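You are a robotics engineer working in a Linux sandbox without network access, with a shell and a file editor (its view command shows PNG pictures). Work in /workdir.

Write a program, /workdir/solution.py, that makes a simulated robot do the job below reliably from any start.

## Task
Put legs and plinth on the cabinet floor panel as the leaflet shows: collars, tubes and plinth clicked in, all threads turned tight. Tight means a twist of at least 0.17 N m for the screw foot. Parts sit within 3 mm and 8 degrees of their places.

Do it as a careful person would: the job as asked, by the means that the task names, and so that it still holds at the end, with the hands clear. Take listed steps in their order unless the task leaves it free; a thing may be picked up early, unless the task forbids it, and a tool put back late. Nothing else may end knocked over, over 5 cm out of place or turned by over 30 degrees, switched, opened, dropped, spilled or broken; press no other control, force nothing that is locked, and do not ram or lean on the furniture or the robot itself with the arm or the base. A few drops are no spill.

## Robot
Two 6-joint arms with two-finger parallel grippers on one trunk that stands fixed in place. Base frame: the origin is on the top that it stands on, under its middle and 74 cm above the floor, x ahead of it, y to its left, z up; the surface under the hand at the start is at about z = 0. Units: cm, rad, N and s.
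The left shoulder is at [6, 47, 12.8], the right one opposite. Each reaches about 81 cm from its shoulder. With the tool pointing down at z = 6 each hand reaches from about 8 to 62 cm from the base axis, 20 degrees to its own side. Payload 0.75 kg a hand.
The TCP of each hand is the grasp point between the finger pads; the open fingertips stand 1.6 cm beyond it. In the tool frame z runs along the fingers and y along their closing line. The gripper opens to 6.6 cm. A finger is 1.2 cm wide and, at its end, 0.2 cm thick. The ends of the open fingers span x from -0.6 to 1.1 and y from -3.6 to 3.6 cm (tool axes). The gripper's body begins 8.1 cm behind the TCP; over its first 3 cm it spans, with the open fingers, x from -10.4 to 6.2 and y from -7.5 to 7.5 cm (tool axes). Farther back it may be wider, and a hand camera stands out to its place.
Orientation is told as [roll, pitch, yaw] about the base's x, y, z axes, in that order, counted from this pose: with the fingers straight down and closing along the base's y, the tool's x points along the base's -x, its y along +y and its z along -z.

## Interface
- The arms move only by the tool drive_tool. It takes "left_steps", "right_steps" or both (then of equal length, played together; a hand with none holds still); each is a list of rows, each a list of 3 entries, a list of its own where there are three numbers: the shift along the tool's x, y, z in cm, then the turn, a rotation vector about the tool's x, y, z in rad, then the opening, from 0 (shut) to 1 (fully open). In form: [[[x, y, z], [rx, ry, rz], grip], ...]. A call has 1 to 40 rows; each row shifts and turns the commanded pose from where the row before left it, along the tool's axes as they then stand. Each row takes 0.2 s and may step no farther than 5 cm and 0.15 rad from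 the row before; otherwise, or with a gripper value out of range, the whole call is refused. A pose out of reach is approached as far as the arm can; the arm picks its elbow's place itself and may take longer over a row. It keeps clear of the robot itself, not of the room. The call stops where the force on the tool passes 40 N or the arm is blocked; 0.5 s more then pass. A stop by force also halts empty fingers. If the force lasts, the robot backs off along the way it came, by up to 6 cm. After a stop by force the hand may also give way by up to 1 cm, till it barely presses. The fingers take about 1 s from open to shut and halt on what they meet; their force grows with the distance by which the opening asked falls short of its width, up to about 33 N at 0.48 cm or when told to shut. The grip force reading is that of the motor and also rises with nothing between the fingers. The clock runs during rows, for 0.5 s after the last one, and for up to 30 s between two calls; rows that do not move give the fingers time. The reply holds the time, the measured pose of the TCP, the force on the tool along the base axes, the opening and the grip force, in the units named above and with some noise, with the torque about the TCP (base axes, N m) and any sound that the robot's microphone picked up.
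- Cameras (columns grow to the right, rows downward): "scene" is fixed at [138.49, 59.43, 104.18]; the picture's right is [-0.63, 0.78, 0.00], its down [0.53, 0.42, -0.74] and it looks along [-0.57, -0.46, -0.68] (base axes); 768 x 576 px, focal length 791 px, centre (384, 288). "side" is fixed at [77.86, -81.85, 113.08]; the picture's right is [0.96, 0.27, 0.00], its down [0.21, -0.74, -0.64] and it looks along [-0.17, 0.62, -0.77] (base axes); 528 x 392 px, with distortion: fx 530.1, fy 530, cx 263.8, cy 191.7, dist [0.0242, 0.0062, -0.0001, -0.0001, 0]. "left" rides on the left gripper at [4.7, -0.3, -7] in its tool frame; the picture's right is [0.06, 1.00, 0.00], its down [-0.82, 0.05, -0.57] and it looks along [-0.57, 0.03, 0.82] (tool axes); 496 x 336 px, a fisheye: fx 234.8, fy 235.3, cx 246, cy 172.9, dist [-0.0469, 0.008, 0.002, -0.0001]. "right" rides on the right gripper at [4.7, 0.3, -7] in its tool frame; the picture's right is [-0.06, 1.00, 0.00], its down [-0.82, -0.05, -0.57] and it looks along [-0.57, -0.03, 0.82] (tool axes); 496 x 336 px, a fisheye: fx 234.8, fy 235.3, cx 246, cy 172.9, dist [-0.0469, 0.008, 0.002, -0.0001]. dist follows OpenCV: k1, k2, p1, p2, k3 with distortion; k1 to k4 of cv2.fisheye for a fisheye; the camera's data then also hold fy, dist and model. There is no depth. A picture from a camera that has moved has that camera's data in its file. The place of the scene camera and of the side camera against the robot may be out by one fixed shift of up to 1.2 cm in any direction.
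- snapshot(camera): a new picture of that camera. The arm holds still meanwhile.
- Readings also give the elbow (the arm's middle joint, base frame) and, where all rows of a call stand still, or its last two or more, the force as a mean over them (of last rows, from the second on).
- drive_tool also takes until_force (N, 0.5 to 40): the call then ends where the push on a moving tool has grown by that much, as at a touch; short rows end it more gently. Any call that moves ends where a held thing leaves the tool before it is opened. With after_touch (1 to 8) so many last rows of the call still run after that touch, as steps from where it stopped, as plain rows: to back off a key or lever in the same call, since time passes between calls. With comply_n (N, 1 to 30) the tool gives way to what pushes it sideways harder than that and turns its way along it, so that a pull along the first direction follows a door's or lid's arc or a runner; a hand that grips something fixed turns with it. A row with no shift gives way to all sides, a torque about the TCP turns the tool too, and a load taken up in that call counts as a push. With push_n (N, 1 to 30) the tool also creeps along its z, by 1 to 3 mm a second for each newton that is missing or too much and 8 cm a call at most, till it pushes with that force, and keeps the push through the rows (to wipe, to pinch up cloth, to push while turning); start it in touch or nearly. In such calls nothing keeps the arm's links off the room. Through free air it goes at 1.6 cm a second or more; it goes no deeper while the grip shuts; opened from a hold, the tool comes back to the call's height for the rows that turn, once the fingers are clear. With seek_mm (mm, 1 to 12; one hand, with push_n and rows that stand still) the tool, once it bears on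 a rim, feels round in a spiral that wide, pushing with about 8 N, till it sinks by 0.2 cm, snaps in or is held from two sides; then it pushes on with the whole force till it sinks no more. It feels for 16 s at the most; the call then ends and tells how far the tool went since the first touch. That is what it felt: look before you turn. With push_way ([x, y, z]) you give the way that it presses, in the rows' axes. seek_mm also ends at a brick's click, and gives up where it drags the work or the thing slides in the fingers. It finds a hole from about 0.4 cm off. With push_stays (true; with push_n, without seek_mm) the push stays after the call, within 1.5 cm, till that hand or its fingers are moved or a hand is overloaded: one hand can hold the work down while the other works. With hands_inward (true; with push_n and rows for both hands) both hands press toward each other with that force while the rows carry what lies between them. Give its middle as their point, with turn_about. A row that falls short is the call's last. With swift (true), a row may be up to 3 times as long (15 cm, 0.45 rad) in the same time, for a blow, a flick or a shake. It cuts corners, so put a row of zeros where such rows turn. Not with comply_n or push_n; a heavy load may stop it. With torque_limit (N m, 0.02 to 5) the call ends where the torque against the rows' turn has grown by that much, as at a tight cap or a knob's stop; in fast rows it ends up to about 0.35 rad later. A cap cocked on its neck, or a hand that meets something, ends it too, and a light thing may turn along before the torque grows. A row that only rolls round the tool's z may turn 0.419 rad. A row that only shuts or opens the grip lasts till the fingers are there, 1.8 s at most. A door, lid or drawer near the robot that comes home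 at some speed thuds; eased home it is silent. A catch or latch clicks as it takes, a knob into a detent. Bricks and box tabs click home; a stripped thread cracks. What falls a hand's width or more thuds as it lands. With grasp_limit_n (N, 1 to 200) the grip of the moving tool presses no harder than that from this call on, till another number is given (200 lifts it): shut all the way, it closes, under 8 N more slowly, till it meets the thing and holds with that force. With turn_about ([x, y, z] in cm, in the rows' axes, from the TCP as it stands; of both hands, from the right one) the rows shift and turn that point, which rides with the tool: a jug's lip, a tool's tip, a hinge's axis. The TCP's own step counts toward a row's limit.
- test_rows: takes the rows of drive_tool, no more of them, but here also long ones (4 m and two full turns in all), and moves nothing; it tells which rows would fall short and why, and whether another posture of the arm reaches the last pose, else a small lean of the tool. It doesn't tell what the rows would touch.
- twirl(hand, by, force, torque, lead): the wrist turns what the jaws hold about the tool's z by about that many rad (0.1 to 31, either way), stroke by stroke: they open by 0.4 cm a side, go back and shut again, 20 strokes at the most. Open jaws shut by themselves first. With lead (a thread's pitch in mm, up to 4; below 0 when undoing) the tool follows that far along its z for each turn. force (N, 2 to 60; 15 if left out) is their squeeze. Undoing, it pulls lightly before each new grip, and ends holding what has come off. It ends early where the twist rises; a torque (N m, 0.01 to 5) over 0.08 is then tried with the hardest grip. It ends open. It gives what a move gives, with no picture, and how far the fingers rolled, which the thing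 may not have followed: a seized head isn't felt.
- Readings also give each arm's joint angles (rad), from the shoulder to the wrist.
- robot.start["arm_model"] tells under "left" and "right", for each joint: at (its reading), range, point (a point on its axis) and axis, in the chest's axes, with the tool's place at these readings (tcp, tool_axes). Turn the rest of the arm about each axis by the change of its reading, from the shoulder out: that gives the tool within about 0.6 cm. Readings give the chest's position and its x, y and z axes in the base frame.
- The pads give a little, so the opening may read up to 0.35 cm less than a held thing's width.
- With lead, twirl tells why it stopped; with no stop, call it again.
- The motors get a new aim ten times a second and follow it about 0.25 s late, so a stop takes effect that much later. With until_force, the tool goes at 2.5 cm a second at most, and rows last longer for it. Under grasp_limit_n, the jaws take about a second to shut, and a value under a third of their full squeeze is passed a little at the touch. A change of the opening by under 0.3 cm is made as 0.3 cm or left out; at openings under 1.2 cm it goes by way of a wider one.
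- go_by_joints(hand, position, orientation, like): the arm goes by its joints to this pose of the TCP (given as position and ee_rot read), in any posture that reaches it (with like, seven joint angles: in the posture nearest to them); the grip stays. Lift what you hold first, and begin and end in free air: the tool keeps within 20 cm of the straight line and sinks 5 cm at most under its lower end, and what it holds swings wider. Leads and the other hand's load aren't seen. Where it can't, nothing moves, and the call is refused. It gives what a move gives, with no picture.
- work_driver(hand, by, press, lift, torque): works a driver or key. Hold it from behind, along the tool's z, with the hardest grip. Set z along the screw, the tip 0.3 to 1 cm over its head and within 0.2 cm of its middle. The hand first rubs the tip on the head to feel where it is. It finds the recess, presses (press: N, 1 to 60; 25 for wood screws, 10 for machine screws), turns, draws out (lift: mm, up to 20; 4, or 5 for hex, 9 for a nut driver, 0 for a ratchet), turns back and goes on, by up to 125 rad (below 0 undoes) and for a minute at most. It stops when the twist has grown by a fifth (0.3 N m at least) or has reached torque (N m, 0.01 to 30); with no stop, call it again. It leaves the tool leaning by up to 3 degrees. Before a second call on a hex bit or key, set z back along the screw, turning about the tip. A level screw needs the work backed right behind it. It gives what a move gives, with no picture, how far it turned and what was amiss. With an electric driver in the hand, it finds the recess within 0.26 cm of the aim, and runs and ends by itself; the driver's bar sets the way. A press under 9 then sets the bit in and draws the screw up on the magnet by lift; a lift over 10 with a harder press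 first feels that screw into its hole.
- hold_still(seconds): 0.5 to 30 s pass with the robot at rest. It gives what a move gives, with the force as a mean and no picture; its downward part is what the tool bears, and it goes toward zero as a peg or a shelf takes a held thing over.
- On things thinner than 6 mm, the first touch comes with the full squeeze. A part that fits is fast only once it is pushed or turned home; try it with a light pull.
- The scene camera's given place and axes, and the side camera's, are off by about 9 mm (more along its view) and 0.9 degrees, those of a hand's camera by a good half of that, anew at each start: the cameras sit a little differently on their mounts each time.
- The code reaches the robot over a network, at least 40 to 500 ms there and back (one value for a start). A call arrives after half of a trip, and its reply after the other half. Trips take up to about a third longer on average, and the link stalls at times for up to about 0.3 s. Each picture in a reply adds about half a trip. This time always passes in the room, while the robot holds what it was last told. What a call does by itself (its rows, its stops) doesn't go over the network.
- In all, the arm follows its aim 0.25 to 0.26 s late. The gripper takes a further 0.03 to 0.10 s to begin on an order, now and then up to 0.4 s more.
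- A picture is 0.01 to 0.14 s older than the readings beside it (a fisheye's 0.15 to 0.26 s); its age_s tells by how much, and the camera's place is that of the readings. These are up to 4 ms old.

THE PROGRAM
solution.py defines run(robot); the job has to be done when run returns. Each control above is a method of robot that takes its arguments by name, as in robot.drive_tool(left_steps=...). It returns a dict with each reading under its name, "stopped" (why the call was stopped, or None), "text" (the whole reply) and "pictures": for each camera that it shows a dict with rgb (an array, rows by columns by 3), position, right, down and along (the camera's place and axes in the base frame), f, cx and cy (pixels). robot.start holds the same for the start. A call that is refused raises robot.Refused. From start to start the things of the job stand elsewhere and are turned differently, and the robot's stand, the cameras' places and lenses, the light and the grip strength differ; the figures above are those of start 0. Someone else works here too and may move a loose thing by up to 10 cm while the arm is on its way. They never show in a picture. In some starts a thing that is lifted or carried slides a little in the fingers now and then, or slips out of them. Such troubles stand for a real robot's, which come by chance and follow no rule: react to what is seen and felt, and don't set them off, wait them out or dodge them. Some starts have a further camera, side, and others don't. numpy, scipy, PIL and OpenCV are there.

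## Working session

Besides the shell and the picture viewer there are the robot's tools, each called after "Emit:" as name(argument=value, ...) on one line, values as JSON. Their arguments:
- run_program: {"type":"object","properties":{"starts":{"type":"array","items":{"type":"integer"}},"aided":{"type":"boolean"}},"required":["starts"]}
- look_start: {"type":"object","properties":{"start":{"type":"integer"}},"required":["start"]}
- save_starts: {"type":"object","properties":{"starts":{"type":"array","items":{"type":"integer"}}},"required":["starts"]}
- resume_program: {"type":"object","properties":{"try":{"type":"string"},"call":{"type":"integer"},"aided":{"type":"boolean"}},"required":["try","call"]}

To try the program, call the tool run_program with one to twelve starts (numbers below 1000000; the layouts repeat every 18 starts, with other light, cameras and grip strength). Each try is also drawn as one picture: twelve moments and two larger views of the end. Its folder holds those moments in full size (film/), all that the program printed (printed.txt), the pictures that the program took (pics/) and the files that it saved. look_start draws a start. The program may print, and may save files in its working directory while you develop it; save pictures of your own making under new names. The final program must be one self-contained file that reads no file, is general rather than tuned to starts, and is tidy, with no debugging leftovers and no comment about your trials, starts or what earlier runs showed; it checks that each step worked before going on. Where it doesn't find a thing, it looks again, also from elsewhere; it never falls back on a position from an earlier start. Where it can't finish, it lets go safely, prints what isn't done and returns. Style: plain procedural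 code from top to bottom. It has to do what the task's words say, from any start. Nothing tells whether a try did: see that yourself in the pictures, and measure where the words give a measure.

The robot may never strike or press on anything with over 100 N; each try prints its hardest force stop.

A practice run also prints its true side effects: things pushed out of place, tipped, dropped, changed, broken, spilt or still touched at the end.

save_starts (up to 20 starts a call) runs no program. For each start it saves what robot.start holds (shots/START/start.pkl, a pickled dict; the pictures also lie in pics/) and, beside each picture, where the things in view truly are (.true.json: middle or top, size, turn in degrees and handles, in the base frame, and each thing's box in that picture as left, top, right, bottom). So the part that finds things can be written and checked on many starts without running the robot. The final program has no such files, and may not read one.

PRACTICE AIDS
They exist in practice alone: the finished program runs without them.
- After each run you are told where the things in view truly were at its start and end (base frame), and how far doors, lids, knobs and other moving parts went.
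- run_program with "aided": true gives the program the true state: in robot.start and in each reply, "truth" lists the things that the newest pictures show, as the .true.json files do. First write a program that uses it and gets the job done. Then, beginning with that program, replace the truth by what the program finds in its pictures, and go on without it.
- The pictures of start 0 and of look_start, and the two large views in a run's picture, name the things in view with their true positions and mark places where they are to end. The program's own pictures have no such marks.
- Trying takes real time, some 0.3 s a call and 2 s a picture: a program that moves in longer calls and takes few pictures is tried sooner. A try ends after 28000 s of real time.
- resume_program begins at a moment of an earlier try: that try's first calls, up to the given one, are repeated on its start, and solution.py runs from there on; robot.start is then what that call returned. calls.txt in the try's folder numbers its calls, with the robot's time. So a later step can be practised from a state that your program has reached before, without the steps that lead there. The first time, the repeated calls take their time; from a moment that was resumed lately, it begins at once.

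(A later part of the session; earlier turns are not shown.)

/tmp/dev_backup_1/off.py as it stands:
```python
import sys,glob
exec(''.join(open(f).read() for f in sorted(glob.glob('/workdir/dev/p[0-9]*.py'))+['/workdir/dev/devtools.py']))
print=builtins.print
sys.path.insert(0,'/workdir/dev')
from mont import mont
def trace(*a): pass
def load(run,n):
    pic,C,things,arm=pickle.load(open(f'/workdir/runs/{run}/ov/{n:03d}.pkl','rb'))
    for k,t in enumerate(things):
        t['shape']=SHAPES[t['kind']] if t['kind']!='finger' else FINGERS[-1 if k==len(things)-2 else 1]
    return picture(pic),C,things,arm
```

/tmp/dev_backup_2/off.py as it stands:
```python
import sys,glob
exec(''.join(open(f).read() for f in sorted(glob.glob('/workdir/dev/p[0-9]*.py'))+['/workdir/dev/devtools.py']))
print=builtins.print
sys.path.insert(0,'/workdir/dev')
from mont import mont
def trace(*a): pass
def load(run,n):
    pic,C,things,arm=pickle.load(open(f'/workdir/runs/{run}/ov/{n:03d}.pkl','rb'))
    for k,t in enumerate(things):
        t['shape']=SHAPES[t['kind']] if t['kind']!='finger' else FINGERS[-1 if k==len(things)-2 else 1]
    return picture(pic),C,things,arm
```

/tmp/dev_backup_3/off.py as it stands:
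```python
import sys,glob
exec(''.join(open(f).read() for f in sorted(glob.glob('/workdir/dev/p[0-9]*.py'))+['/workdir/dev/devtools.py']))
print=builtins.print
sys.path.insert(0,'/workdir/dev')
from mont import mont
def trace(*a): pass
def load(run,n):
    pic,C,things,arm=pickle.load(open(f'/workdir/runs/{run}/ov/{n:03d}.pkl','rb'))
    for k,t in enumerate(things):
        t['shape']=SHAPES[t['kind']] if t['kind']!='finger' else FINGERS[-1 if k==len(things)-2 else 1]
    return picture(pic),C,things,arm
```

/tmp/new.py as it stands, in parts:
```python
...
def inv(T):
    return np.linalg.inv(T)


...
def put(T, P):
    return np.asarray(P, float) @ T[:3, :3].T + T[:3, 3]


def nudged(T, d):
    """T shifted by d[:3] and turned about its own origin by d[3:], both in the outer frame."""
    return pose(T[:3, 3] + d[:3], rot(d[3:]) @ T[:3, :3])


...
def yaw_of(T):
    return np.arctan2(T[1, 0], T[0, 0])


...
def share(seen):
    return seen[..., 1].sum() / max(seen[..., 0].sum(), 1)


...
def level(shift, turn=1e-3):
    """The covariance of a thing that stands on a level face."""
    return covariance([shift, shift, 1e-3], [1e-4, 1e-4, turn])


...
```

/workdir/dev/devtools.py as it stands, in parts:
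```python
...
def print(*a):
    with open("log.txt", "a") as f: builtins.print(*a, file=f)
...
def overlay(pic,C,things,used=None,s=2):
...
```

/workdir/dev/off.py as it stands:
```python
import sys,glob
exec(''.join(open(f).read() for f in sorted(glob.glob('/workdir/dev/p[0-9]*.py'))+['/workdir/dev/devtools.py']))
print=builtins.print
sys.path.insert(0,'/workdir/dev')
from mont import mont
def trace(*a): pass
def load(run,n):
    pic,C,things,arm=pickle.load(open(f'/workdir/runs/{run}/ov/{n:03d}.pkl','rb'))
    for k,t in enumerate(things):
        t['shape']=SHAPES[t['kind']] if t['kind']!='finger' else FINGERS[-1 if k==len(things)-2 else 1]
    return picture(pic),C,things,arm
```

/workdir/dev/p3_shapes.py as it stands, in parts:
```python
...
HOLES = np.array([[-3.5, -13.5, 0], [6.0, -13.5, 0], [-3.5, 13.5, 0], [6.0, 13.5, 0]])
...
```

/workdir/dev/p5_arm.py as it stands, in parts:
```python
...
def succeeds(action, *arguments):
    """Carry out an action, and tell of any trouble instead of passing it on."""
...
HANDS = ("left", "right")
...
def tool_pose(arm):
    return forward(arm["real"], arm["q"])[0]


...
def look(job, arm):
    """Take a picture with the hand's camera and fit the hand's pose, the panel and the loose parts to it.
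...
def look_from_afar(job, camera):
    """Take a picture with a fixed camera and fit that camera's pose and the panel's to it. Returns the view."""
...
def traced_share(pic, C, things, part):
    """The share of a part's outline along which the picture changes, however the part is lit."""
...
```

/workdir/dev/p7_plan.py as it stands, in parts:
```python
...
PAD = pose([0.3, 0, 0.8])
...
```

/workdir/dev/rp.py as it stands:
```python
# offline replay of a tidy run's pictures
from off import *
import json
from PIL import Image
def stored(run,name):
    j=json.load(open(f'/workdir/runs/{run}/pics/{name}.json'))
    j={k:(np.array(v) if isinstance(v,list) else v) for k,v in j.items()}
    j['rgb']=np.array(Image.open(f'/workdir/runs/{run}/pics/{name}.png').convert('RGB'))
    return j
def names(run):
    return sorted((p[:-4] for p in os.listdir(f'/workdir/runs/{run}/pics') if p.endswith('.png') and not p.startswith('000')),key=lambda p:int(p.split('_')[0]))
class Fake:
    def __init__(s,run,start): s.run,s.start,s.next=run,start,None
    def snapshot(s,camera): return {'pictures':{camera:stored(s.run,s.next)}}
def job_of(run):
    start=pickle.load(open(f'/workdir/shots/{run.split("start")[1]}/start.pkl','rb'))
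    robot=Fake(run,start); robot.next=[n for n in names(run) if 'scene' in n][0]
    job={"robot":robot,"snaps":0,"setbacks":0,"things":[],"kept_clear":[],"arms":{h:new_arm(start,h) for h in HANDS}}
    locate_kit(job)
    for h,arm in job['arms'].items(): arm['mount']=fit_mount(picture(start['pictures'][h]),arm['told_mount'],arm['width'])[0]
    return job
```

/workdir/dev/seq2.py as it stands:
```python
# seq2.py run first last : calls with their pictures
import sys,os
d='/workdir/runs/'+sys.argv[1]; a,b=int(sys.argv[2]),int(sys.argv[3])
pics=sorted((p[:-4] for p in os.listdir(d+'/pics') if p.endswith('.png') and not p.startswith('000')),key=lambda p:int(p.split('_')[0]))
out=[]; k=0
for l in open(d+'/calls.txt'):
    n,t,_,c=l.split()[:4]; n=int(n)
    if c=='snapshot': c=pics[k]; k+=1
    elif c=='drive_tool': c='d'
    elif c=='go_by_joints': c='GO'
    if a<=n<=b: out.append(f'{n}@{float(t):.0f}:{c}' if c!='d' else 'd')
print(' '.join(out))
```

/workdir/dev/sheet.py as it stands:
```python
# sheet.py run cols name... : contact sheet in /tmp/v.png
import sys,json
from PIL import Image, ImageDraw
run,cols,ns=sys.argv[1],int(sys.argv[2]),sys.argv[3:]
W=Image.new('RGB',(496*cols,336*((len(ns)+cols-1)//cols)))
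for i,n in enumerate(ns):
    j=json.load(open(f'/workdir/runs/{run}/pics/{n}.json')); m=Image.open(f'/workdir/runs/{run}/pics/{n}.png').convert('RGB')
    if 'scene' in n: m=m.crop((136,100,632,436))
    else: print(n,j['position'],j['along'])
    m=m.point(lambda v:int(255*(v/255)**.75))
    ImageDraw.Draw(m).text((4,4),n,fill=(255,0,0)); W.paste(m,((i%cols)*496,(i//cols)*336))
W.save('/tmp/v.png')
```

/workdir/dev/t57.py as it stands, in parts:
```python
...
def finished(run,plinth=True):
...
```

View /tmp/v.png

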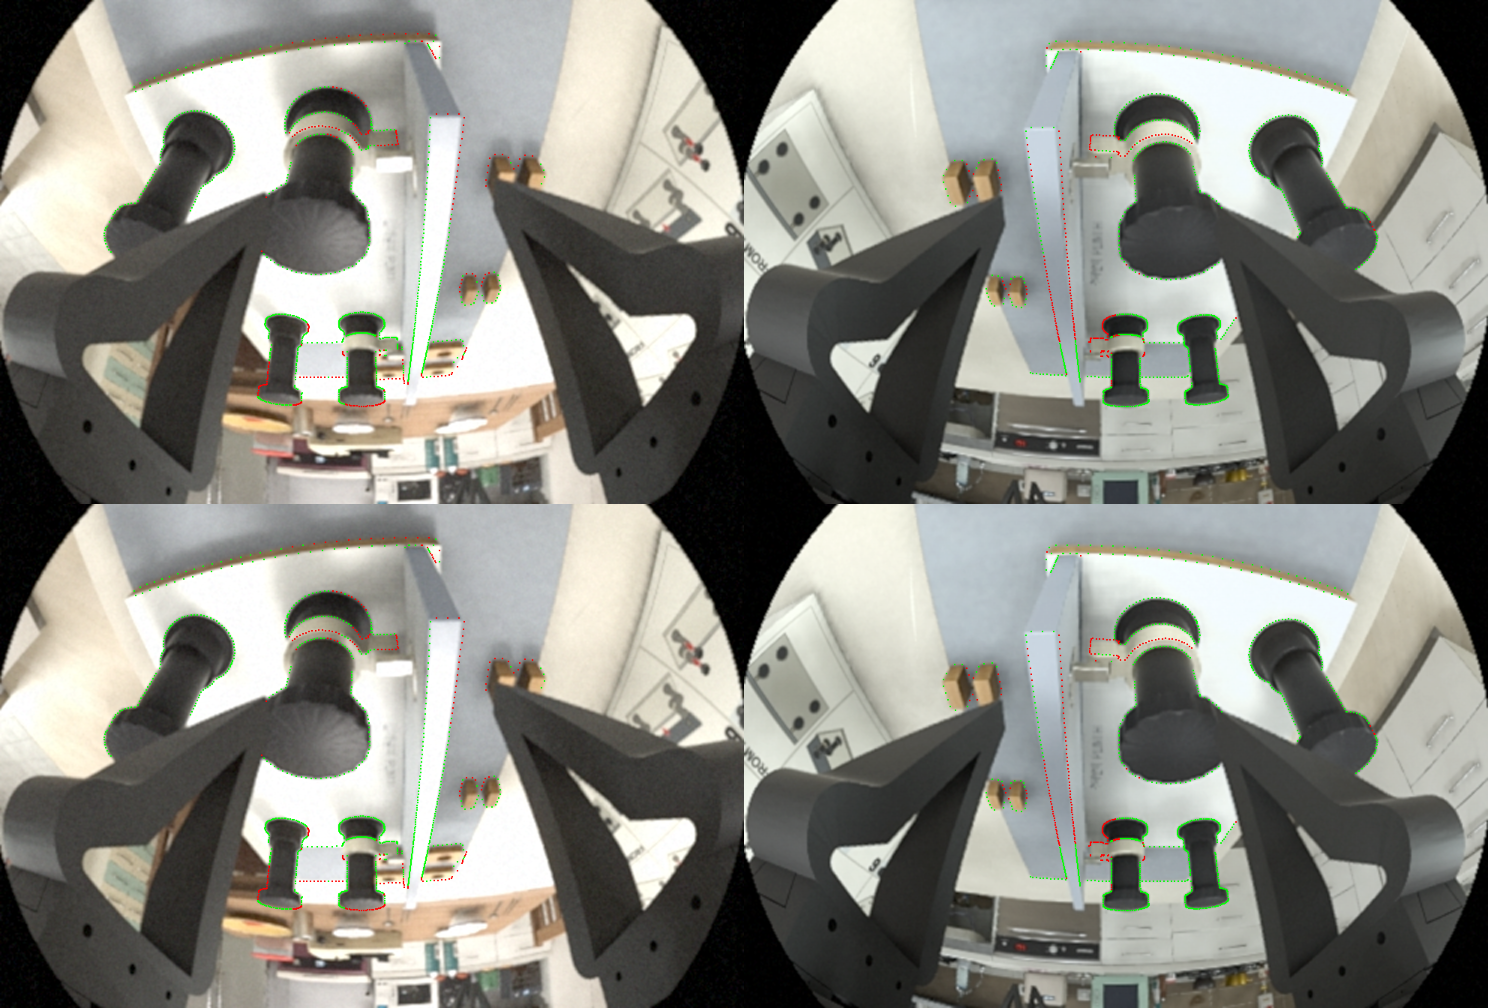

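```bash
cd /workdir; grep -h "^  lug" runs/0[34]*/log.txt | awk '{print $3,$4,$5}' | python3 -c "
import sys,numpy as np
a=np.array([[float(x) for x in l.split()] for l in sys.stdin]); ang=(a[:,0]+180)%360-180
print(len(a)); far=np.abs(ang)>12
print('near',np.percentile(a[~far,1],[0,5,25,50,75,100])); print(sorted((r[1],r[2],r[0]) for r in a[far].tolist()))"; python3 dev/seq2.py 047_start12609 520 800 | tr ' ' '\n' | grep -v '^d$' | tr '\n' ' '
```

```text
471
near [0.16 0.26 0.47 0.56 0.62 0.79]
[(0.16, -0.01, 255.0), (0.17, -0.05, 255.0), (0.18, 0.15, 255.0), (0.19, 0.17, 110.0), (0.19, 0.18, 110.0), (0.2, 0.19, 295.0), (0.21, 0.01, 260.0), (0.21, 0.05, 320.0), (0.21, 0.17, 100.0), (0.21, 0.17, 190.0), (0.23, 0.17, 100.0), (0.24, 0.14, 105.0), (0.24, 0.21, 255.0), (0.24, 0.22, 255.0), (0.25, 0.2, 235.0), (0.26, 0.18, 15.0), (0.27, 0.05, 250.0), (0.27, 0.26, 255.0), (0.3, 0.3, 255.0), (0.35, 0.02, 275.0), (0.35, 0.11, 100.0), (0.44, 0.07, 250.0), (0.44, 0.09, 275.0), (0.47, 0.04, 20.0), (0.52, 0.03, 315.0), (0.53, 0.18, 215.0), (0.56, 0.05, 300.0), (0.56, 0.09, 15.0), (0.58, 0.04, 315.0), (0.58, 0.06, 170.0), (0.58, 0.1, 45.0), (0.59, 0.1, 15.0), (0.6, 0.02, 80.0), (0.6, 0.16, 25.0), (0.61, 0.0, 315.0), (0.61, 0.08, 345.0), (0.61, 0.09, 75.0), (0.62, 0.04, 300.0), (0.62, 0.14, 335.0), (0.63, 0.09, 30.0), (0.64, 0.03, 45.0), (0.65, 0.14, 20.0), (0.65, 0.15, 15.0), (0.66, 0.15, 25.0), (0.66, 0.18, 20.0), (0.67, 0.15, 330.0), (0.69, 0.08, 170.0), (0.7, 0.23, 335.0), (0.71, 0.06, 45.0), (0.77, 0.08, 55.0)]
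522@956:573_right 525@964:576_right 528@974:579_right 531@983:582_right 534@992:585_right 537@1001:589_right 540@1011:592_right 544@1020:596_right 547@1029:599_right 550@1037:602_right 553@1045:605_right 556@1053:609_right 559@1062:612_right 562@1072:615_right 565@1082:618_right 568@1091:621_right 571@1099:624_right 574@1108:628_right 577@1117:631_right 580@1127:634_right 583@1136:637_right 587@1148:641_right 590@1155:644_right 593@1162:647_right 596@1171:651_right 599@1180:654_right 602@1190:657_right 605@1200:660_right 609@1211:664_right 615@1226:670_right 621@1239:677_right 627@1253:683_right 635@1273:691_scene 636@1275:GO 638@1278:694_right 642@1286:698_right 646@1293:702_right 649@1299:705_right 652@1306:708_right 657@1319:713_scene 658@1330:GO 660@1334:716_left 662@1336:718_left 664@1339:720_left 668@1348:724_left 675@1361:GO 677@1365:733_right 679@1367:735_right 681@1369:737_right 685@1376:741_right 696@1390:GO 698@1392:755_right 701@1398:758_right 704@1414:761_right 707@1431:764_right 710@1447:767_right 713@1464:771_right 716@1480:774_right 719@1497:777_right 723@1514:781_right 727@1532:785_right 730@1548:789_right 733@1564:792_right 737@1578:796_right 741@1592:800_right 746@1605:GO 748@1610:807_scene 749@1614:808_scene 750@1616:GO 752@1619:811_left 754@1623:813_left 756@1626:GO 758@1630:817_right 760@1634:819_right 762@1636:821_scene 763@1638:822_scene 764@1641:GO 766@1644:825_right 770@1653:829_right 773@1661:832_right 776@1669:835_right 779@1678:838_right 784@1693:843_scene 785@1695:GO 787@1699:846_left 789@1701:848_left 791@1704:850_left 795@1712:854_left 
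```

View /workdir/runs/047_start12609/film.png

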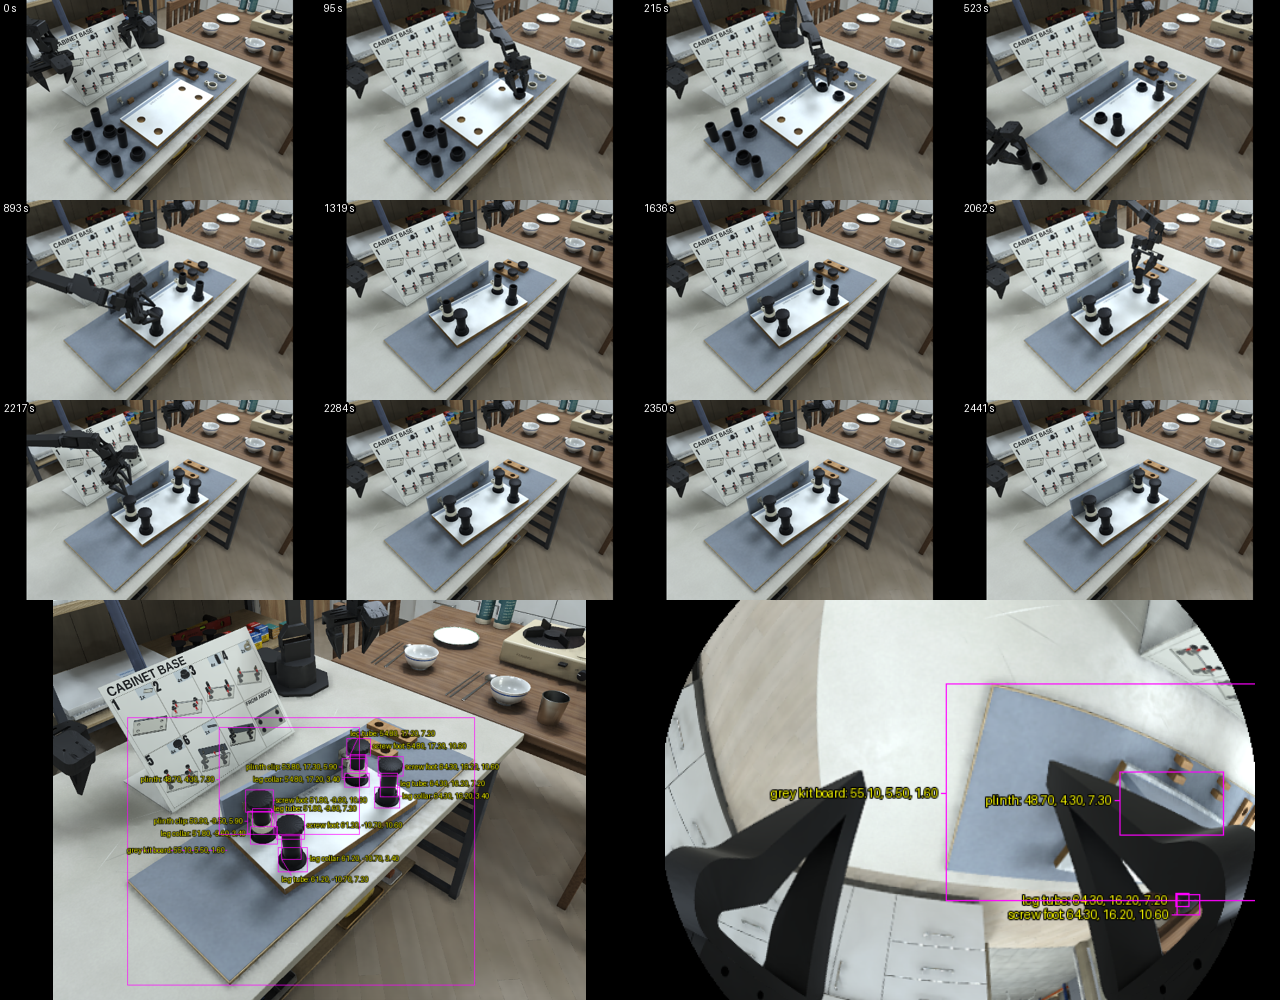

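```bash
cd /workdir/dev; cat > t58.py <<'E'
from t57 import *
run=sys.argv[1]; a,b=int(sys.argv[2]),int(sys.argv[3])
job=finished(run,False); R=job['robot']
keep=eval(sys.argv[4])
job['things']=[t for t in job['things'] if t['kind']!='foot' or t['hole'] in keep]
first=job['panel']['T']
for n in names(run):
    if a<=int(n.split('_')[0])<=b:
        R.next=n; cam=n.split('_')[1]; job['panel']['spread']=level(.6,.03)
        if cam in HANDS:
            arm=job['arms'][cam]; arm['width']=6.6
            if not succeeds(look,job,arm): continue
            pad=(tool_pose(arm)@PAD)[:3,3]
        else: look_from_afar(job,cam); pad=np.zeros(3)
        P=job['panel']['T']; h=min(range(4),key=lambda h:np.linalg.norm(put(P,HOLES[h])-pad))
        print(n,'panel',(P-first)[:2,3],round(np.degrees(yaw_of(P)-yaw_of(first)),1),'hole',h,'pad-foot',pad-put(P,HOLES[h]+[0,0,9.5]),'tool z',tool_pose(arm)[:3,2])
E
python3 t58.py 047_start12609 545 840 "[1]"
```

```text
545_right panel [-0.34 -0.25] -1.3 hole 1 pad-foot [-0.03  0.11  0.99] tool z [ 0.45  0.71 -0.54]
549_right panel [-0.35 -0.24] -1.3 hole 1 pad-foot [-0.01  0.12  0.94] tool z [ 0.45  0.71 -0.54]
552_right panel [-0.31 -0.23] -1.3 hole 1 pad-foot [-0.13 -0.02  0.87] tool z [ 0.45  0.71 -0.54]
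555_right panel [-0.18 -0.19] -0.9 hole 1 pad-foot [-0.37  0.01  0.91] tool z [ 0.45  0.71 -0.54]
560_right panel [-0.05 -0.13] -0.5 hole 1 pad-foot [-0.16 -0.    0.9 ] tool z [ 0.45  0.71 -0.54]
563_right panel [-0.02 -0.14] -0.5 hole 1 pad-foot [0.   0.06 0.94] tool z [ 0.44  0.72 -0.54]
566_right panel [-0.07 -0.16] -0.7 hole 1 pad-foot [-0.02  0.09  0.93] tool z [ 0.44  0.72 -0.54]
570_right panel [-0.16 -0.19] -0.9 hole 1 pad-foot [0.09 0.17 0.81] tool z [ 0.44  0.72 -0.54]
573_right panel [-0.2  -0.22] -0.9 hole 1 pad-foot [-0.    0.15  0.79] tool z [ 0.44  0.72 -0.54]
576_right panel [-0.27 -0.25] -1.2 hole 1 pad-foot [0.1  0.04 0.83] tool z [ 0.44  0.72 -0.54]
579_right panel [-0.29 -0.27] -1.2 hole 1 pad-foot [-0.09  0.12  0.74] tool z [ 0.45  0.71 -0.54]
582_right panel [-0.29 -0.28] -1.2 hole 1 pad-foot [-0.03  0.05  0.75] tool z [ 0.45  0.72 -0.54]
585_right panel [-0.29 -0.27] -1.2 hole 1 pad-foot [-0.02  0.07  0.73] tool z [ 0.45  0.72 -0.54]
589_right panel [-0.25 -0.27] -1.2 hole 1 pad-foot [-0.1   0.04  0.71] tool z [ 0.45  0.71 -0.54]
592_right panel [-0.07 -0.24] -0.9 hole 1 pad-foot [-0.25 -0.06  0.75] tool z [ 0.45  0.71 -0.54]
596_right panel [ 0.01 -0.18] -0.6 hole 1 pad-foot [-0.2   0.04  0.75] tool z [ 0.45  0.72 -0.54]
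599_right panel [-0.04 -0.21] -0.6 hole 1 pad-foot [0.04 0.13 0.61] tool z [ 0.44  0.72 -0.54]
602_right panel [-0.11 -0.19] -0.7 hole 1 pad-foot [0.02 0.15 0.63] tool z [ 0.44  0.72 -0.54]
605_right panel [-0.1  -0.26] -1.0 hole 1 pad-foot [0.02 0.17 0.56] tool z [ 0.45  0.72 -0.54]
609_right panel [-0.16 -0.28] -1.1 hole 1 pad-foot [0.17 0.09 0.53] tool z [ 0.44  0.72 -0.54]
612_right panel [-0.22 -0.3 ] -1.2 hole 1 pad-foot [0.02 0.16 0.58] tool z [ 0.45  0.72 -0.54]
615_right panel [-0.23 -0.32] -1.3 hole 1 pad-foot [-0.12  0.11  0.51] tool z [ 0.45  0.72 -0.54]
618_right panel [-0.16 -0.31] -1.1 hole 1 pad-foot [-0.2   0.06  0.6 ] tool z [ 0.45  0.72 -0.53]
621_right panel [-0.14 -0.28] -1.0 hole 1 pad-foot [-0.11  0.14  0.52] tool z [ 0.45  0.72 -0.53]
624_right panel [-0.15 -0.31] -1.0 hole 1 pad-foot [-0.03  0.2   0.48] tool z [ 0.44  0.72 -0.53]
628_right panel [-0.14 -0.29] -1.1 hole 1 pad-foot [0.08 0.09 0.36] tool z [ 0.45  0.72 -0.53]
631_right panel [-0.2  -0.34] -1.3 hole 1 pad-foot [0.13 0.16 0.39] tool z [ 0.45  0.72 -0.53]
634_right panel [-0.35 -0.41] -1.5 hole 1 pad-foot [0.22 0.25 0.36] tool z [ 0.45  0.72 -0.53]
637_right panel [-0.32 -0.43] -1.6 hole 1 pad-foot [-0.07  0.21  0.32] tool z [ 0.45  0.72 -0.53]
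641_right panel [-0.32 -0.45] -1.7 hole 1 pad-foot [0.07 0.07 0.24] tool z [ 0.45  0.72 -0.53]
644_right panel [-0.36 -0.47] -1.5 hole 1 pad-foot [-0.07  0.18  0.38] tool z [ 0.46  0.71 -0.53]
647_right panel [-0.34 -0.42] -1.7 hole 1 pad-foot [-0.01  0.07  0.23] tool z [ 0.45  0.72 -0.53]
651_right panel [-0.4  -0.45] -1.7 hole 1 pad-foot [0.05 0.15 0.28] tool z [ 0.45  0.72 -0.53]
654_right panel [-0.51 -0.52] -2.2 hole 1 pad-foot [0.2  0.22 0.22] tool z [ 0.46  0.71 -0.53]
657_right panel [-0.66 -0.55] -2.7 hole 1 pad-foot [0.2  0.25 0.29] tool z [ 0.46  0.71 -0.53]
660_right panel [-0.97 -0.82] -3.3 hole 1 pad-foot [0.48 0.46 0.29] tool z [ 0.47  0.71 -0.53]
664_right panel [-1.83 -1.24] -6.1 hole 1 pad-foot [1.56 0.78 0.26] tool z [ 0.47  0.71 -0.53]
670_right panel [-2.2  -1.86] -7.5 hole 1 pad-foot [1.91 1.16 0.33] tool z [ 0.48  0.7  -0.53]
677_right panel [-2.39 -2.39] -8.1 hole 1 pad-foot [1.97 1.27 0.35] tool z [ 0.48  0.7  -0.53]
683_right panel [-2.55 -2.79] -8.5 hole 1 pad-foot [2.02 1.2  0.33] tool z [ 0.49  0.69 -0.53]
691_scene panel [-2.74 -3.15] -8.8 hole 0 pad-foot [-53.     8.97 -12.2 ] tool z [ 0.49  0.69 -0.53]
694_right panel [-2.74 -3.16] -9.0 hole 1 pad-foot [0.23 0.02 3.51] tool z [ 0.57  0.3  -0.76]
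698_right panel [-2.7  -3.16] -9.0 hole 1 pad-foot [0.07 0.1  0.6 ] tool z [ 0.48  0.43 -0.76]
702_right panel [-2.72 -3.14] -9.0 hole 1 pad-foot [0.11 0.02 0.3 ] tool z [ 0.48  0.43 -0.77]
705_right panel [-2.71 -3.13] -9.0 hole 1 pad-foot [0.14 0.02 0.38] tool z [ 0.47  0.44 -0.77]
708_right panel [-2.76 -3.15] -9.0 hole 1 pad-foot [0.11 0.11 0.37] tool z [ 0.48  0.44 -0.76]
713_scene panel [-2.79 -3.17] -9.0 hole 0 pad-foot [-52.91   8.98 -12.2 ] tool z [ 0.48  0.44 -0.76]
716_left panel [-2.75 -3.49] -9.5 hole 2 pad-foot [-2.15 25.04 -1.47] tool z [ 0.51 -0.39 -0.76]
718_left panel [-2.82 -3.35] -9.1 hole 2 pad-foot [-1.85 24.95 -4.51] tool z [ 0.51 -0.39 -0.76]
720_left panel [-2.68 -3.58] -9.4 hole 2 pad-foot [-2.36 24.99 -7.78] tool z [ 0.51 -0.39 -0.77]
724_left panel [-2.84 -3.53] -9.0 hole 0 pad-foot [ 4.29 12.08 -3.05] tool z [ 0.32 -0.55 -0.77]
733_right panel [-2.79 -3.18] -9.2 hole 0 pad-foot [ 4.36 12.01  0.23] tool z [ 0.46  0.46 -0.76]
735_right panel [-2.8  -3.14] -9.2 hole 0 pad-foot [ 4.34 12.12 -2.79] tool z [ 0.45  0.46 -0.76]
737_right panel [-2.78 -3.15] -9.2 hole 0 pad-foot [ 4.24 12.28 -5.92] tool z [ 0.45  0.45 -0.77]
741_right panel [-2.77 -3.19] -9.1 hole 0 pad-foot [0.16 0.17 5.59] tool z [ 0.53  0.37 -0.76]
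755_right panel [-2.79 -3.19] -9.2 hole 0 pad-foot [0.1  0.11 4.17] tool z [ 0.59  0.41 -0.69]
758_right panel [-2.81 -3.21] -9.1 hole 0 pad-foot [-0.13  0.06  1.13] tool z [-0.06  0.71 -0.7 ]
761_right panel [-2.73 -3.17] -8.9 hole 0 pad-foot [-0.13  0.03  1.23] tool z [-0.06  0.71 -0.7 ]
764_right panel [-2.68 -3.12] -9.1 hole 0 pad-foot [-0.01 -0.05  1.1 ] tool z [-0.06  0.71 -0.7 ]
767_right panel [-2.7  -3.08] -9.0 hole 0 pad-foot [0.06 0.04 0.97] tool z [-0.06  0.71 -0.7 ]
771_right panel [-2.7  -3.07] -9.1 hole 0 pad-foot [ 0.03 -0.04  0.94] tool z [-0.06  0.71 -0.7 ]
774_right panel [-2.71 -3.11] -9.3 hole 0 pad-foot [0.03 0.03 0.77] tool z [-0.06  0.71 -0.7 ]
777_right panel [-2.52 -3.01] -9.0 hole 0 pad-foot [-0.34 -0.04  0.77] tool z [-0.06  0.71 -0.7 ]
781_right panel [-2.33 -2.95] -8.6 hole 0 pad-foot [-0.39  0.06  0.66] tool z [-0.06  0.71 -0.7 ]
785_right panel [-2.28 -2.88] -8.4 hole 0 pad-foot [-0.11 -0.04  0.52] tool z [-0.07  0.71 -0.7 ]
789_right panel [-2.19 -2.83] -8.1 hole 0 pad-foot [-0.16  0.02  0.46] tool z [-0.07  0.71 -0.7 ]
792_right panel [-2.17 -2.89] -8.5 hole 0 pad-foot [0.13 0.13 1.81] tool z [-0.06  0.72 -0.69]
796_right panel [-2.19 -2.87] -8.3 hole 0 pad-foot [0.06 0.12 1.71] tool z [-0.05  0.72 -0.69]
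800_right panel [-2.18 -2.9 ] -8.6 hole 0 pad-foot [ 0.28 -0.    1.71] tool z [-0.05  0.72 -0.69]
807_scene panel [-2.18 -2.97] -8.5 hole 0 pad-foot [-53.61   8.82 -12.2 ] tool z [-0.05  0.72 -0.69]
808_scene panel [-2.18 -2.97] -8.5 hole 0 pad-foot [-53.61   8.82 -12.2 ] tool z [-0.05  0.72 -0.69]
811_left panel [-2.13 -3.14] -8.3 hole 2 pad-foot [-2.45  1.34  6.89] tool z [ 0.37 -0.24 -0.9 ]
813_left panel [-2.18 -3.02] -8.5 hole 2 pad-foot [-12.2   21.77   9.84] tool z [ 0.05 -0.01 -1.  ]
817_right panel [-2.15 -2.93] -8.7 hole 0 pad-foot [1.81 3.79 6.94] tool z [ 0.34  0.27 -0.9 ]
819_right panel [-2.1  -2.96] -8.9 hole 0 pad-foot [ -9.38 -15.96   9.72] tool z [ 0.04  0.02 -1.  ]
821_scene panel [-2.2  -2.95] -8.5 hole 0 pad-foot [-53.6   8.8 -12.2] tool z [ 0.04  0.02 -1.  ]
822_scene panel [-2.2  -2.95] -8.5 hole 0 pad-foot [-53.6   8.8 -12.2] tool z [ 0.04  0.02 -1.  ]
825_right panel [-2.1  -2.87] -8.5 hole 0 pad-foot [0.22 0.32 3.65] tool z [ 0.59  0.42 -0.69]
829_right panel [-2.13 -2.88] -8.6 hole 0 pad-foot [-0.    0.13  0.38] tool z [ 0.46  0.56 -0.69]
832_right panel [-2.15 -2.87] -8.6 hole 0 pad-foot [-0.04  0.19  0.29] tool z [ 0.46  0.55 -0.69]
835_right panel [-2.17 -2.85] -8.6 hole 0 pad-foot [-0.05  0.13  0.31] tool z [ 0.46  0.56 -0.69]
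838_right panel [-2.17 -2.9 ] -8.6 hole 0 pad-foot [-0.04  0.2   0.31] tool z [ 0.46  0.56 -0.69]
```

```bash
cd /workdir; python3 dev/sheet.py 047_start12609 3 657_right 664_right 677_right 785_right 789_right 792_right 796_right 800_right 829_right
```

```text
657_right [59.32, -16.54, 13.05] [0.5667, 0.8211, 0.0684]
664_right [58.55, -16.91, 12.97] [0.5829, 0.8094, 0.0712]
677_right [57.8, -17.7, 13.08] [0.5933, 0.8021, 0.0681]
785_right [52.33, -19.16, 15.15] [-0.0681, 0.9877, -0.1408]
789_right [52.48, -19.08, 15.1] [-0.0733, 0.9871, -0.1426]
792_right [52.68, -19.03, 16.31] [-0.0746, 0.9894, -0.1248]
796_right [52.57, -19.05, 16.21] [-0.0663, 0.9899, -0.1246]
800_right [52.69, -19.16, 16.21] [-0.0621, 0.9902, -0.1246]
829_right [46.19, -17.12, 14.85] [0.6504, 0.7469, -0.1382]
```

View /tmp/v.png

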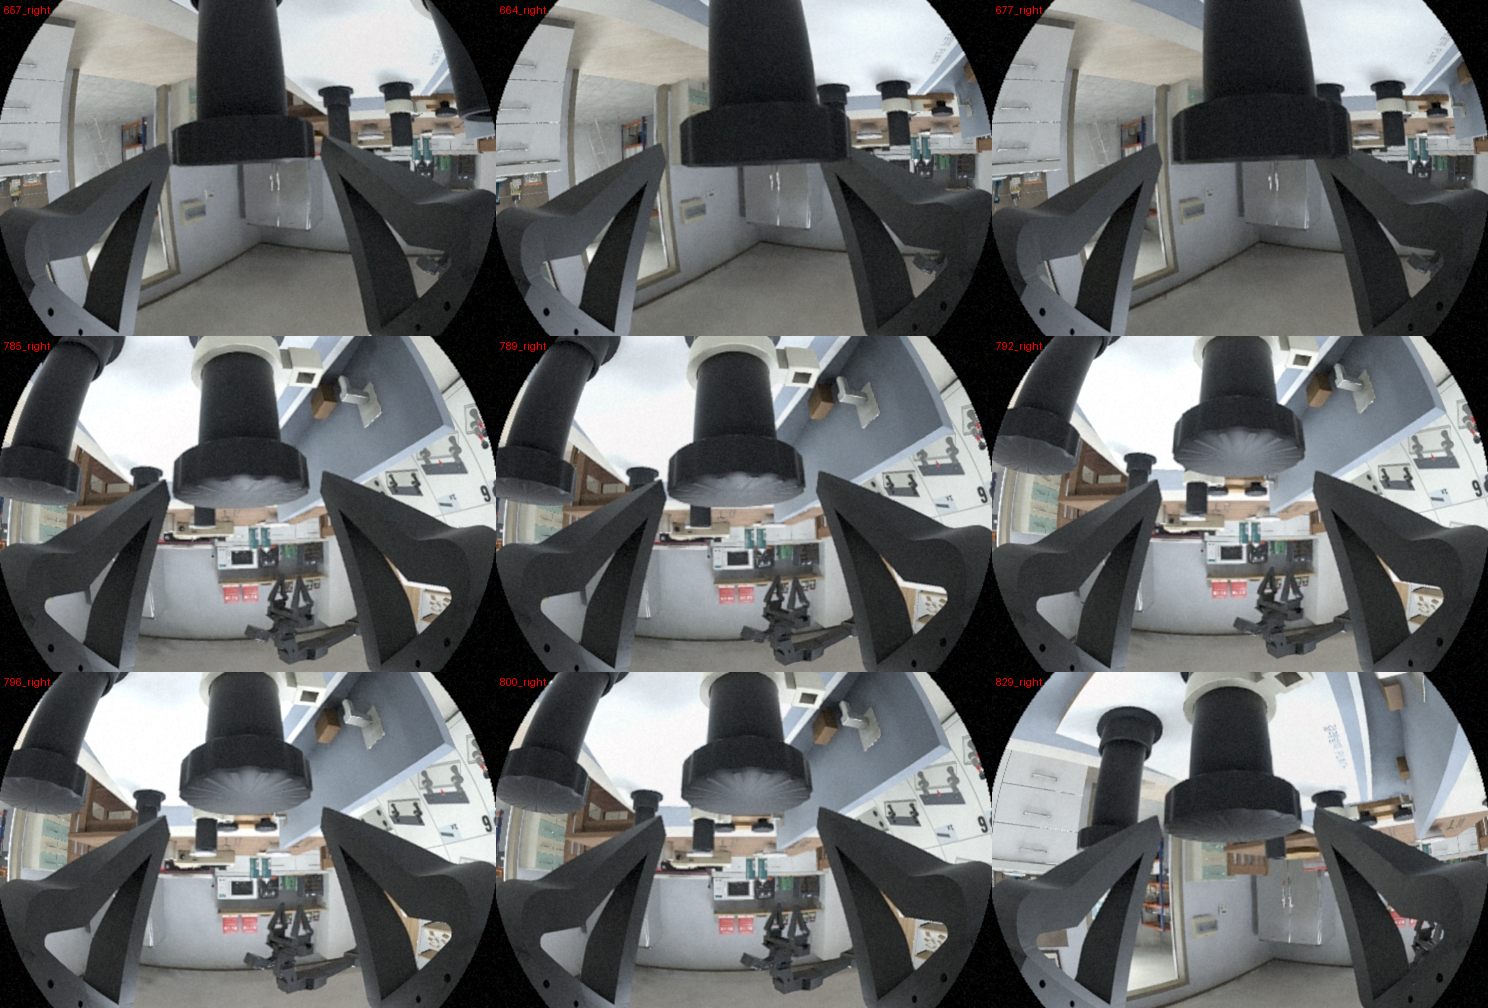

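```bash
cd /workdir/dev; cat > t59.py <<'E'
from t57 import *
import copy
run=sys.argv[1]; a,b=int(sys.argv[2]),int(sys.argv[3])
job0=finished(run,False); keep=eval(sys.argv[4])
job0['things']=[t for t in job0['things'] if t['kind']!='foot' or t['hole'] in keep]
first=job0['panel']['T']; res={}
for spread,reps in (((.25,.015),1),((.5,.03),1),((1,.06),1),((.5,.03),4)):
    job=copy.deepcopy(job0); R=job['robot']; job['panel']['spread']=level(.6,.03)
    for n in names(run):
        if a<=int(n.split('_')[0])<=b and n.split('_')[1] in HANDS:
            R.next=n; arm=job['arms'][n.split('_')[1]]; arm['width']=6.6
            for _ in range(reps):
                job['panel']['spread']=job['panel']['spread']+level(*spread); succeeds(look,job,arm)
            P=job['panel']['T']; pad=(tool_pose(arm)@PAD)[:3,3]
            res.setdefault(n,[]).append(f"{pad-put(P,HOLES[keep[-1]]+[0,0,9.5])} {share(np.array([t['seen'] for t in job['things']])):.2f}".ljust(26))
for n,r in res.items(): print(n,*r)
E
python3 t59.py 047_start12609 624 683 "[1]"; cd ..; python3 dev/sheet.py 047_start12609 3 1050_left 1052_left 1055_scene 1081_left 1083_left 1114_left
```

```text
624_right [-0.04  0.2   0.5 ] 0.95   [-0.04  0.2   0.5 ] 0.95   [-0.04  0.2   0.5 ] 0.95   [-0.04  0.2   0.5 ] 0.95  
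628_right [0.08 0.09 0.38] 0.94      [0.08 0.09 0.38] 0.94      [0.08 0.09 0.38] 0.94      [0.08 0.09 0.38] 0.94     
631_right [0.13 0.16 0.4 ] 0.95      [0.13 0.16 0.4 ] 0.94      [0.13 0.16 0.4 ] 0.94      [0.13 0.16 0.39] 0.94     
634_right [0.21 0.25 0.38] 0.95      [0.21 0.25 0.38] 0.95      [0.22 0.26 0.38] 0.95      [0.22 0.25 0.39] 0.95     
637_right [-0.07  0.21  0.33] 0.96   [-0.07  0.21  0.33] 0.96   [-0.07  0.21  0.33] 0.96   [-0.07  0.21  0.3 ] 0.95  
641_right [0.07 0.07 0.24] 0.95      [0.07 0.07 0.24] 0.95      [0.07 0.07 0.24] 0.95      [0.07 0.07 0.25] 0.95     
644_right [-0.07  0.18  0.38] 0.94   [-0.07  0.18  0.38] 0.94   [-0.07  0.18  0.38] 0.94   [-0.07  0.17  0.37] 0.93  
647_right [-0.01  0.07  0.23] 0.95   [-0.01  0.08  0.23] 0.95   [-0.01  0.07  0.23] 0.95   [-0.01  0.07  0.23] 0.95  
651_right [0.05 0.15 0.28] 0.95      [0.05 0.15 0.28] 0.95      [0.05 0.15 0.28] 0.95      [0.05 0.15 0.29] 0.95     
654_right [0.2  0.22 0.22] 0.94      [0.2  0.22 0.22] 0.94      [0.2  0.22 0.22] 0.94      [0.2  0.22 0.24] 0.95     
657_right [0.2  0.25 0.29] 0.94      [0.2  0.25 0.29] 0.94      [0.2  0.25 0.29] 0.94      [0.2  0.25 0.29] 0.94     
660_right [0.47 0.43 0.29] 0.80      [0.48 0.46 0.3 ] 0.80      [0.82 0.51 0.3 ] 0.81      [1.01 0.53 0.3 ] 0.82     
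664_right [0.29 0.58 0.25] 0.73      [0.87 0.66 0.26] 0.79      [1.65 0.87 0.27] 0.87      [1.76 1.   0.27] 0.98     
670_right [0.22 0.65 0.31] 0.65      [1.91 1.16 0.32] 0.96      [1.91 1.16 0.33] 0.96      [1.92 1.17 0.32] 0.97     
677_right [0.22 0.65 0.34] 0.64      [1.97 1.26 0.35] 0.96      [1.97 1.26 0.35] 0.96      [1.97 1.27 0.34] 0.97     
683_right [0.77 0.62 0.32] 0.66      [2.02 1.2  0.33] 0.96      [2.02 1.2  0.33] 0.96      [2.03 1.2  0.32] 0.95     
1050_left [42.03, 12.57, 19.79] [0.0452, -0.9052, -0.4226]
1052_left [42.05, 12.66, 16.59] [0.0378, -0.9032, -0.4274]
1081_left [42.06, 12.53, 19.63] [0.0442, -0.9075, -0.4176]
1083_left [42.03, 12.7, 16.56] [0.0422, -0.9021, -0.4294]
1114_left [42.04, 12.82, 16.52] [0.0431, -0.9036, -0.4262]
```

View /tmp/v.png

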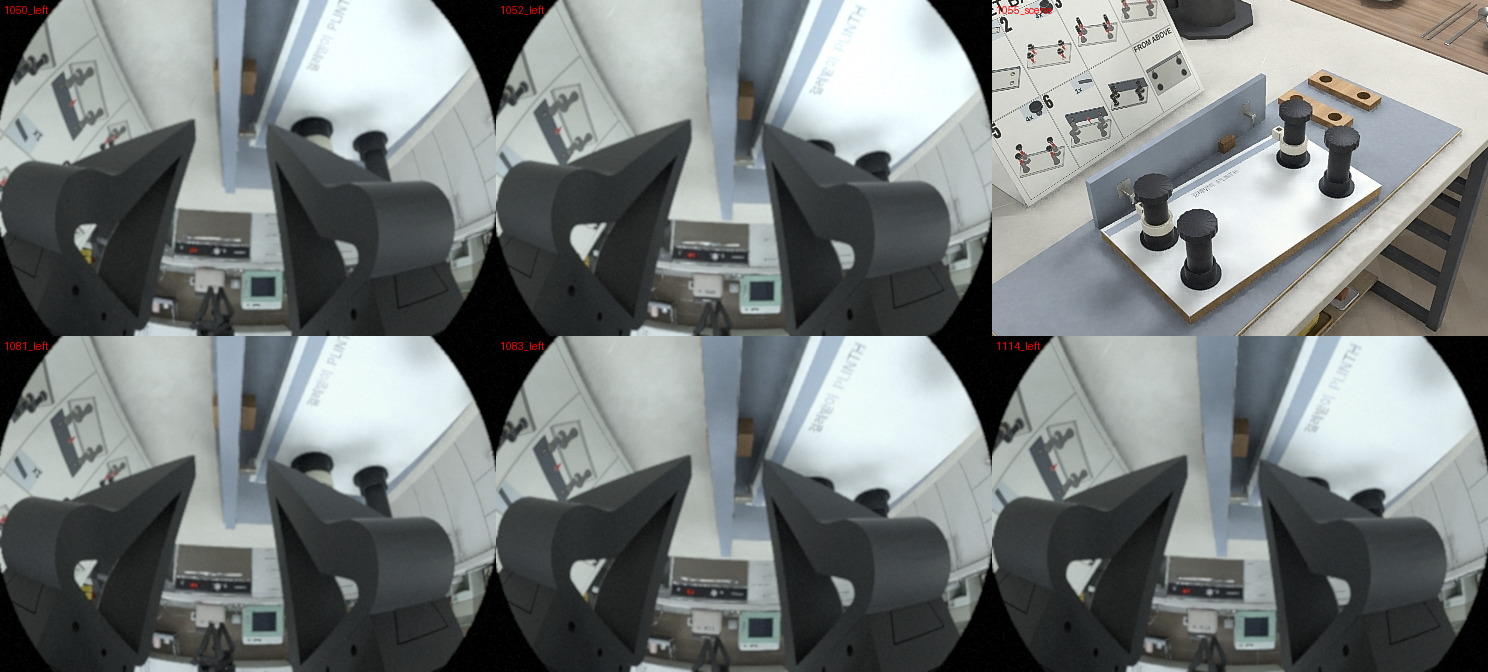

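Emit:
save_starts(starts=[12601,12603,12605,12607,12611,12614,12615,9017])

```text
shots/12601: start.pkl, pics/000_scene.true.json, pics/000_right.true.json, pics/000_left.true.json, pics/000_side.true.json
shots/12603: start.pkl, pics/000_scene.true.json, pics/000_right.true.json, pics/000_left.true.json, pics/000_side.true.json
shots/12605: start.pkl, pics/000_scene.true.json, pics/000_right.true.json, pics/000_left.true.json, pics/000_side.true.json
shots/12607: start.pkl, pics/000_scene.true.json, pics/000_right.true.json, pics/000_left.true.json, pics/000_side.true.json
shots/12611: start.pkl, pics/000_scene.true.json, pics/000_right.true.json, pics/000_left.true.json, pics/000_side.true.json
shots/12614: start.pkl, pics/000_scene.true.json, pics/000_right.true.json, pics/000_left.true.json, pics/000_side.true.json
shots/12615: start.pkl, pics/000_scene.true.json, pics/000_right.true.json, pics/000_left.true.json, pics/000_side.true.json
shots/9017: start.pkl, pics/000_scene.true.json, pics/000_right.true.json, pics/000_left.true.json, pics/000_side.true.json
```

```bash
cd /workdir/dev; cat > t60.py <<'E'
from t57 import *
run='047_start12609'
job=finished(run,False); R=job['robot']
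for n in ('713_scene',)*0: pass
P=job['panel']['T']; M=nudged(P,np.r_[-1.7,-1.6,0,0,0,np.radians(-6)])@inv(P)
for t in [job['panel']]+[t for t in job['things'] if 'hole' in t]: t['T']=M@t['T']
ims=[]
for n in ('1038_scene','1042_left','1046_right','1050_left','1052_left','1069_scene','1073_left','1077_right','1081_left','1083_left'):
    R.next=n; cam=n.split('_')[1]; job['panel']['spread']=job['panel']['spread']+level(.6,.03)
    if cam=='scene': look_from_afar(job,cam); continue
    arm=job['arms'][cam]; near=n[:4] in('1050','1052','1081','1083'); arm['width']=3.0 if near else 6.6
    v=look(job,arm); p=job['plinth']
    print(n,p['seen'],round(traced_share(*v,p),2),p['T'][:3,3],np.degrees(yaw_of(p['T'])))
    if near: ims.append(cv2.resize(overlay(*v),(744,504)))
cv2.imwrite('/tmp/v.png',np.vstack([np.hstack(ims[:2]),np.hstack(ims[2:4])]))
E
python3 t60.py; grep -h "shows plinth" ../runs/0[34]*/log.txt | python3 -c "
import sys,re,numpy as np
a=np.array([[float(x) for x in re.findall(r'[\d.]+',l)] for l in sys.stdin]); print(len(a),np.percentile(a[:,1]/np.maximum(a[:,0],1),[0,5,10,25,50,75]),np.percentile(a[:,0],[0,5,25,50,75]))"
```

```text
1042_left [74.91 65.09] 0.94 [46.41  7.21  3.6 ] -1.32421036188741
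1046_right [101.1   92.07] 0.91 [46.4   7.25  3.6 ] -1.3769103130408689
1050_left [67.96 62.65] 0.89 [46.39  7.25  3.6 ] -1.394735475420974
1052_left [26.52 17.95] 0.82 [46.4   7.25  3.6 ] -1.4088355206606031
1073_left [73.79 68.47] 0.92 [46.4  7.2  3.6] -1.427106833313272
1077_right [102.55  92.8 ] 0.92 [46.4   7.23  3.6 ] -1.4068303667003252
1081_left [63.28 58.04] 0.96 [46.4   7.23  3.6 ] -1.420461460435969
1083_left [25.12 15.98] 0.81 [46.39  7.23  3.6 ] -1.4008899113877873
399 [0.         0.13086634 0.23934278 0.4347755  0.75335498 0.88608475] [27.43  46.794 63.32  79.2   95.565]
```

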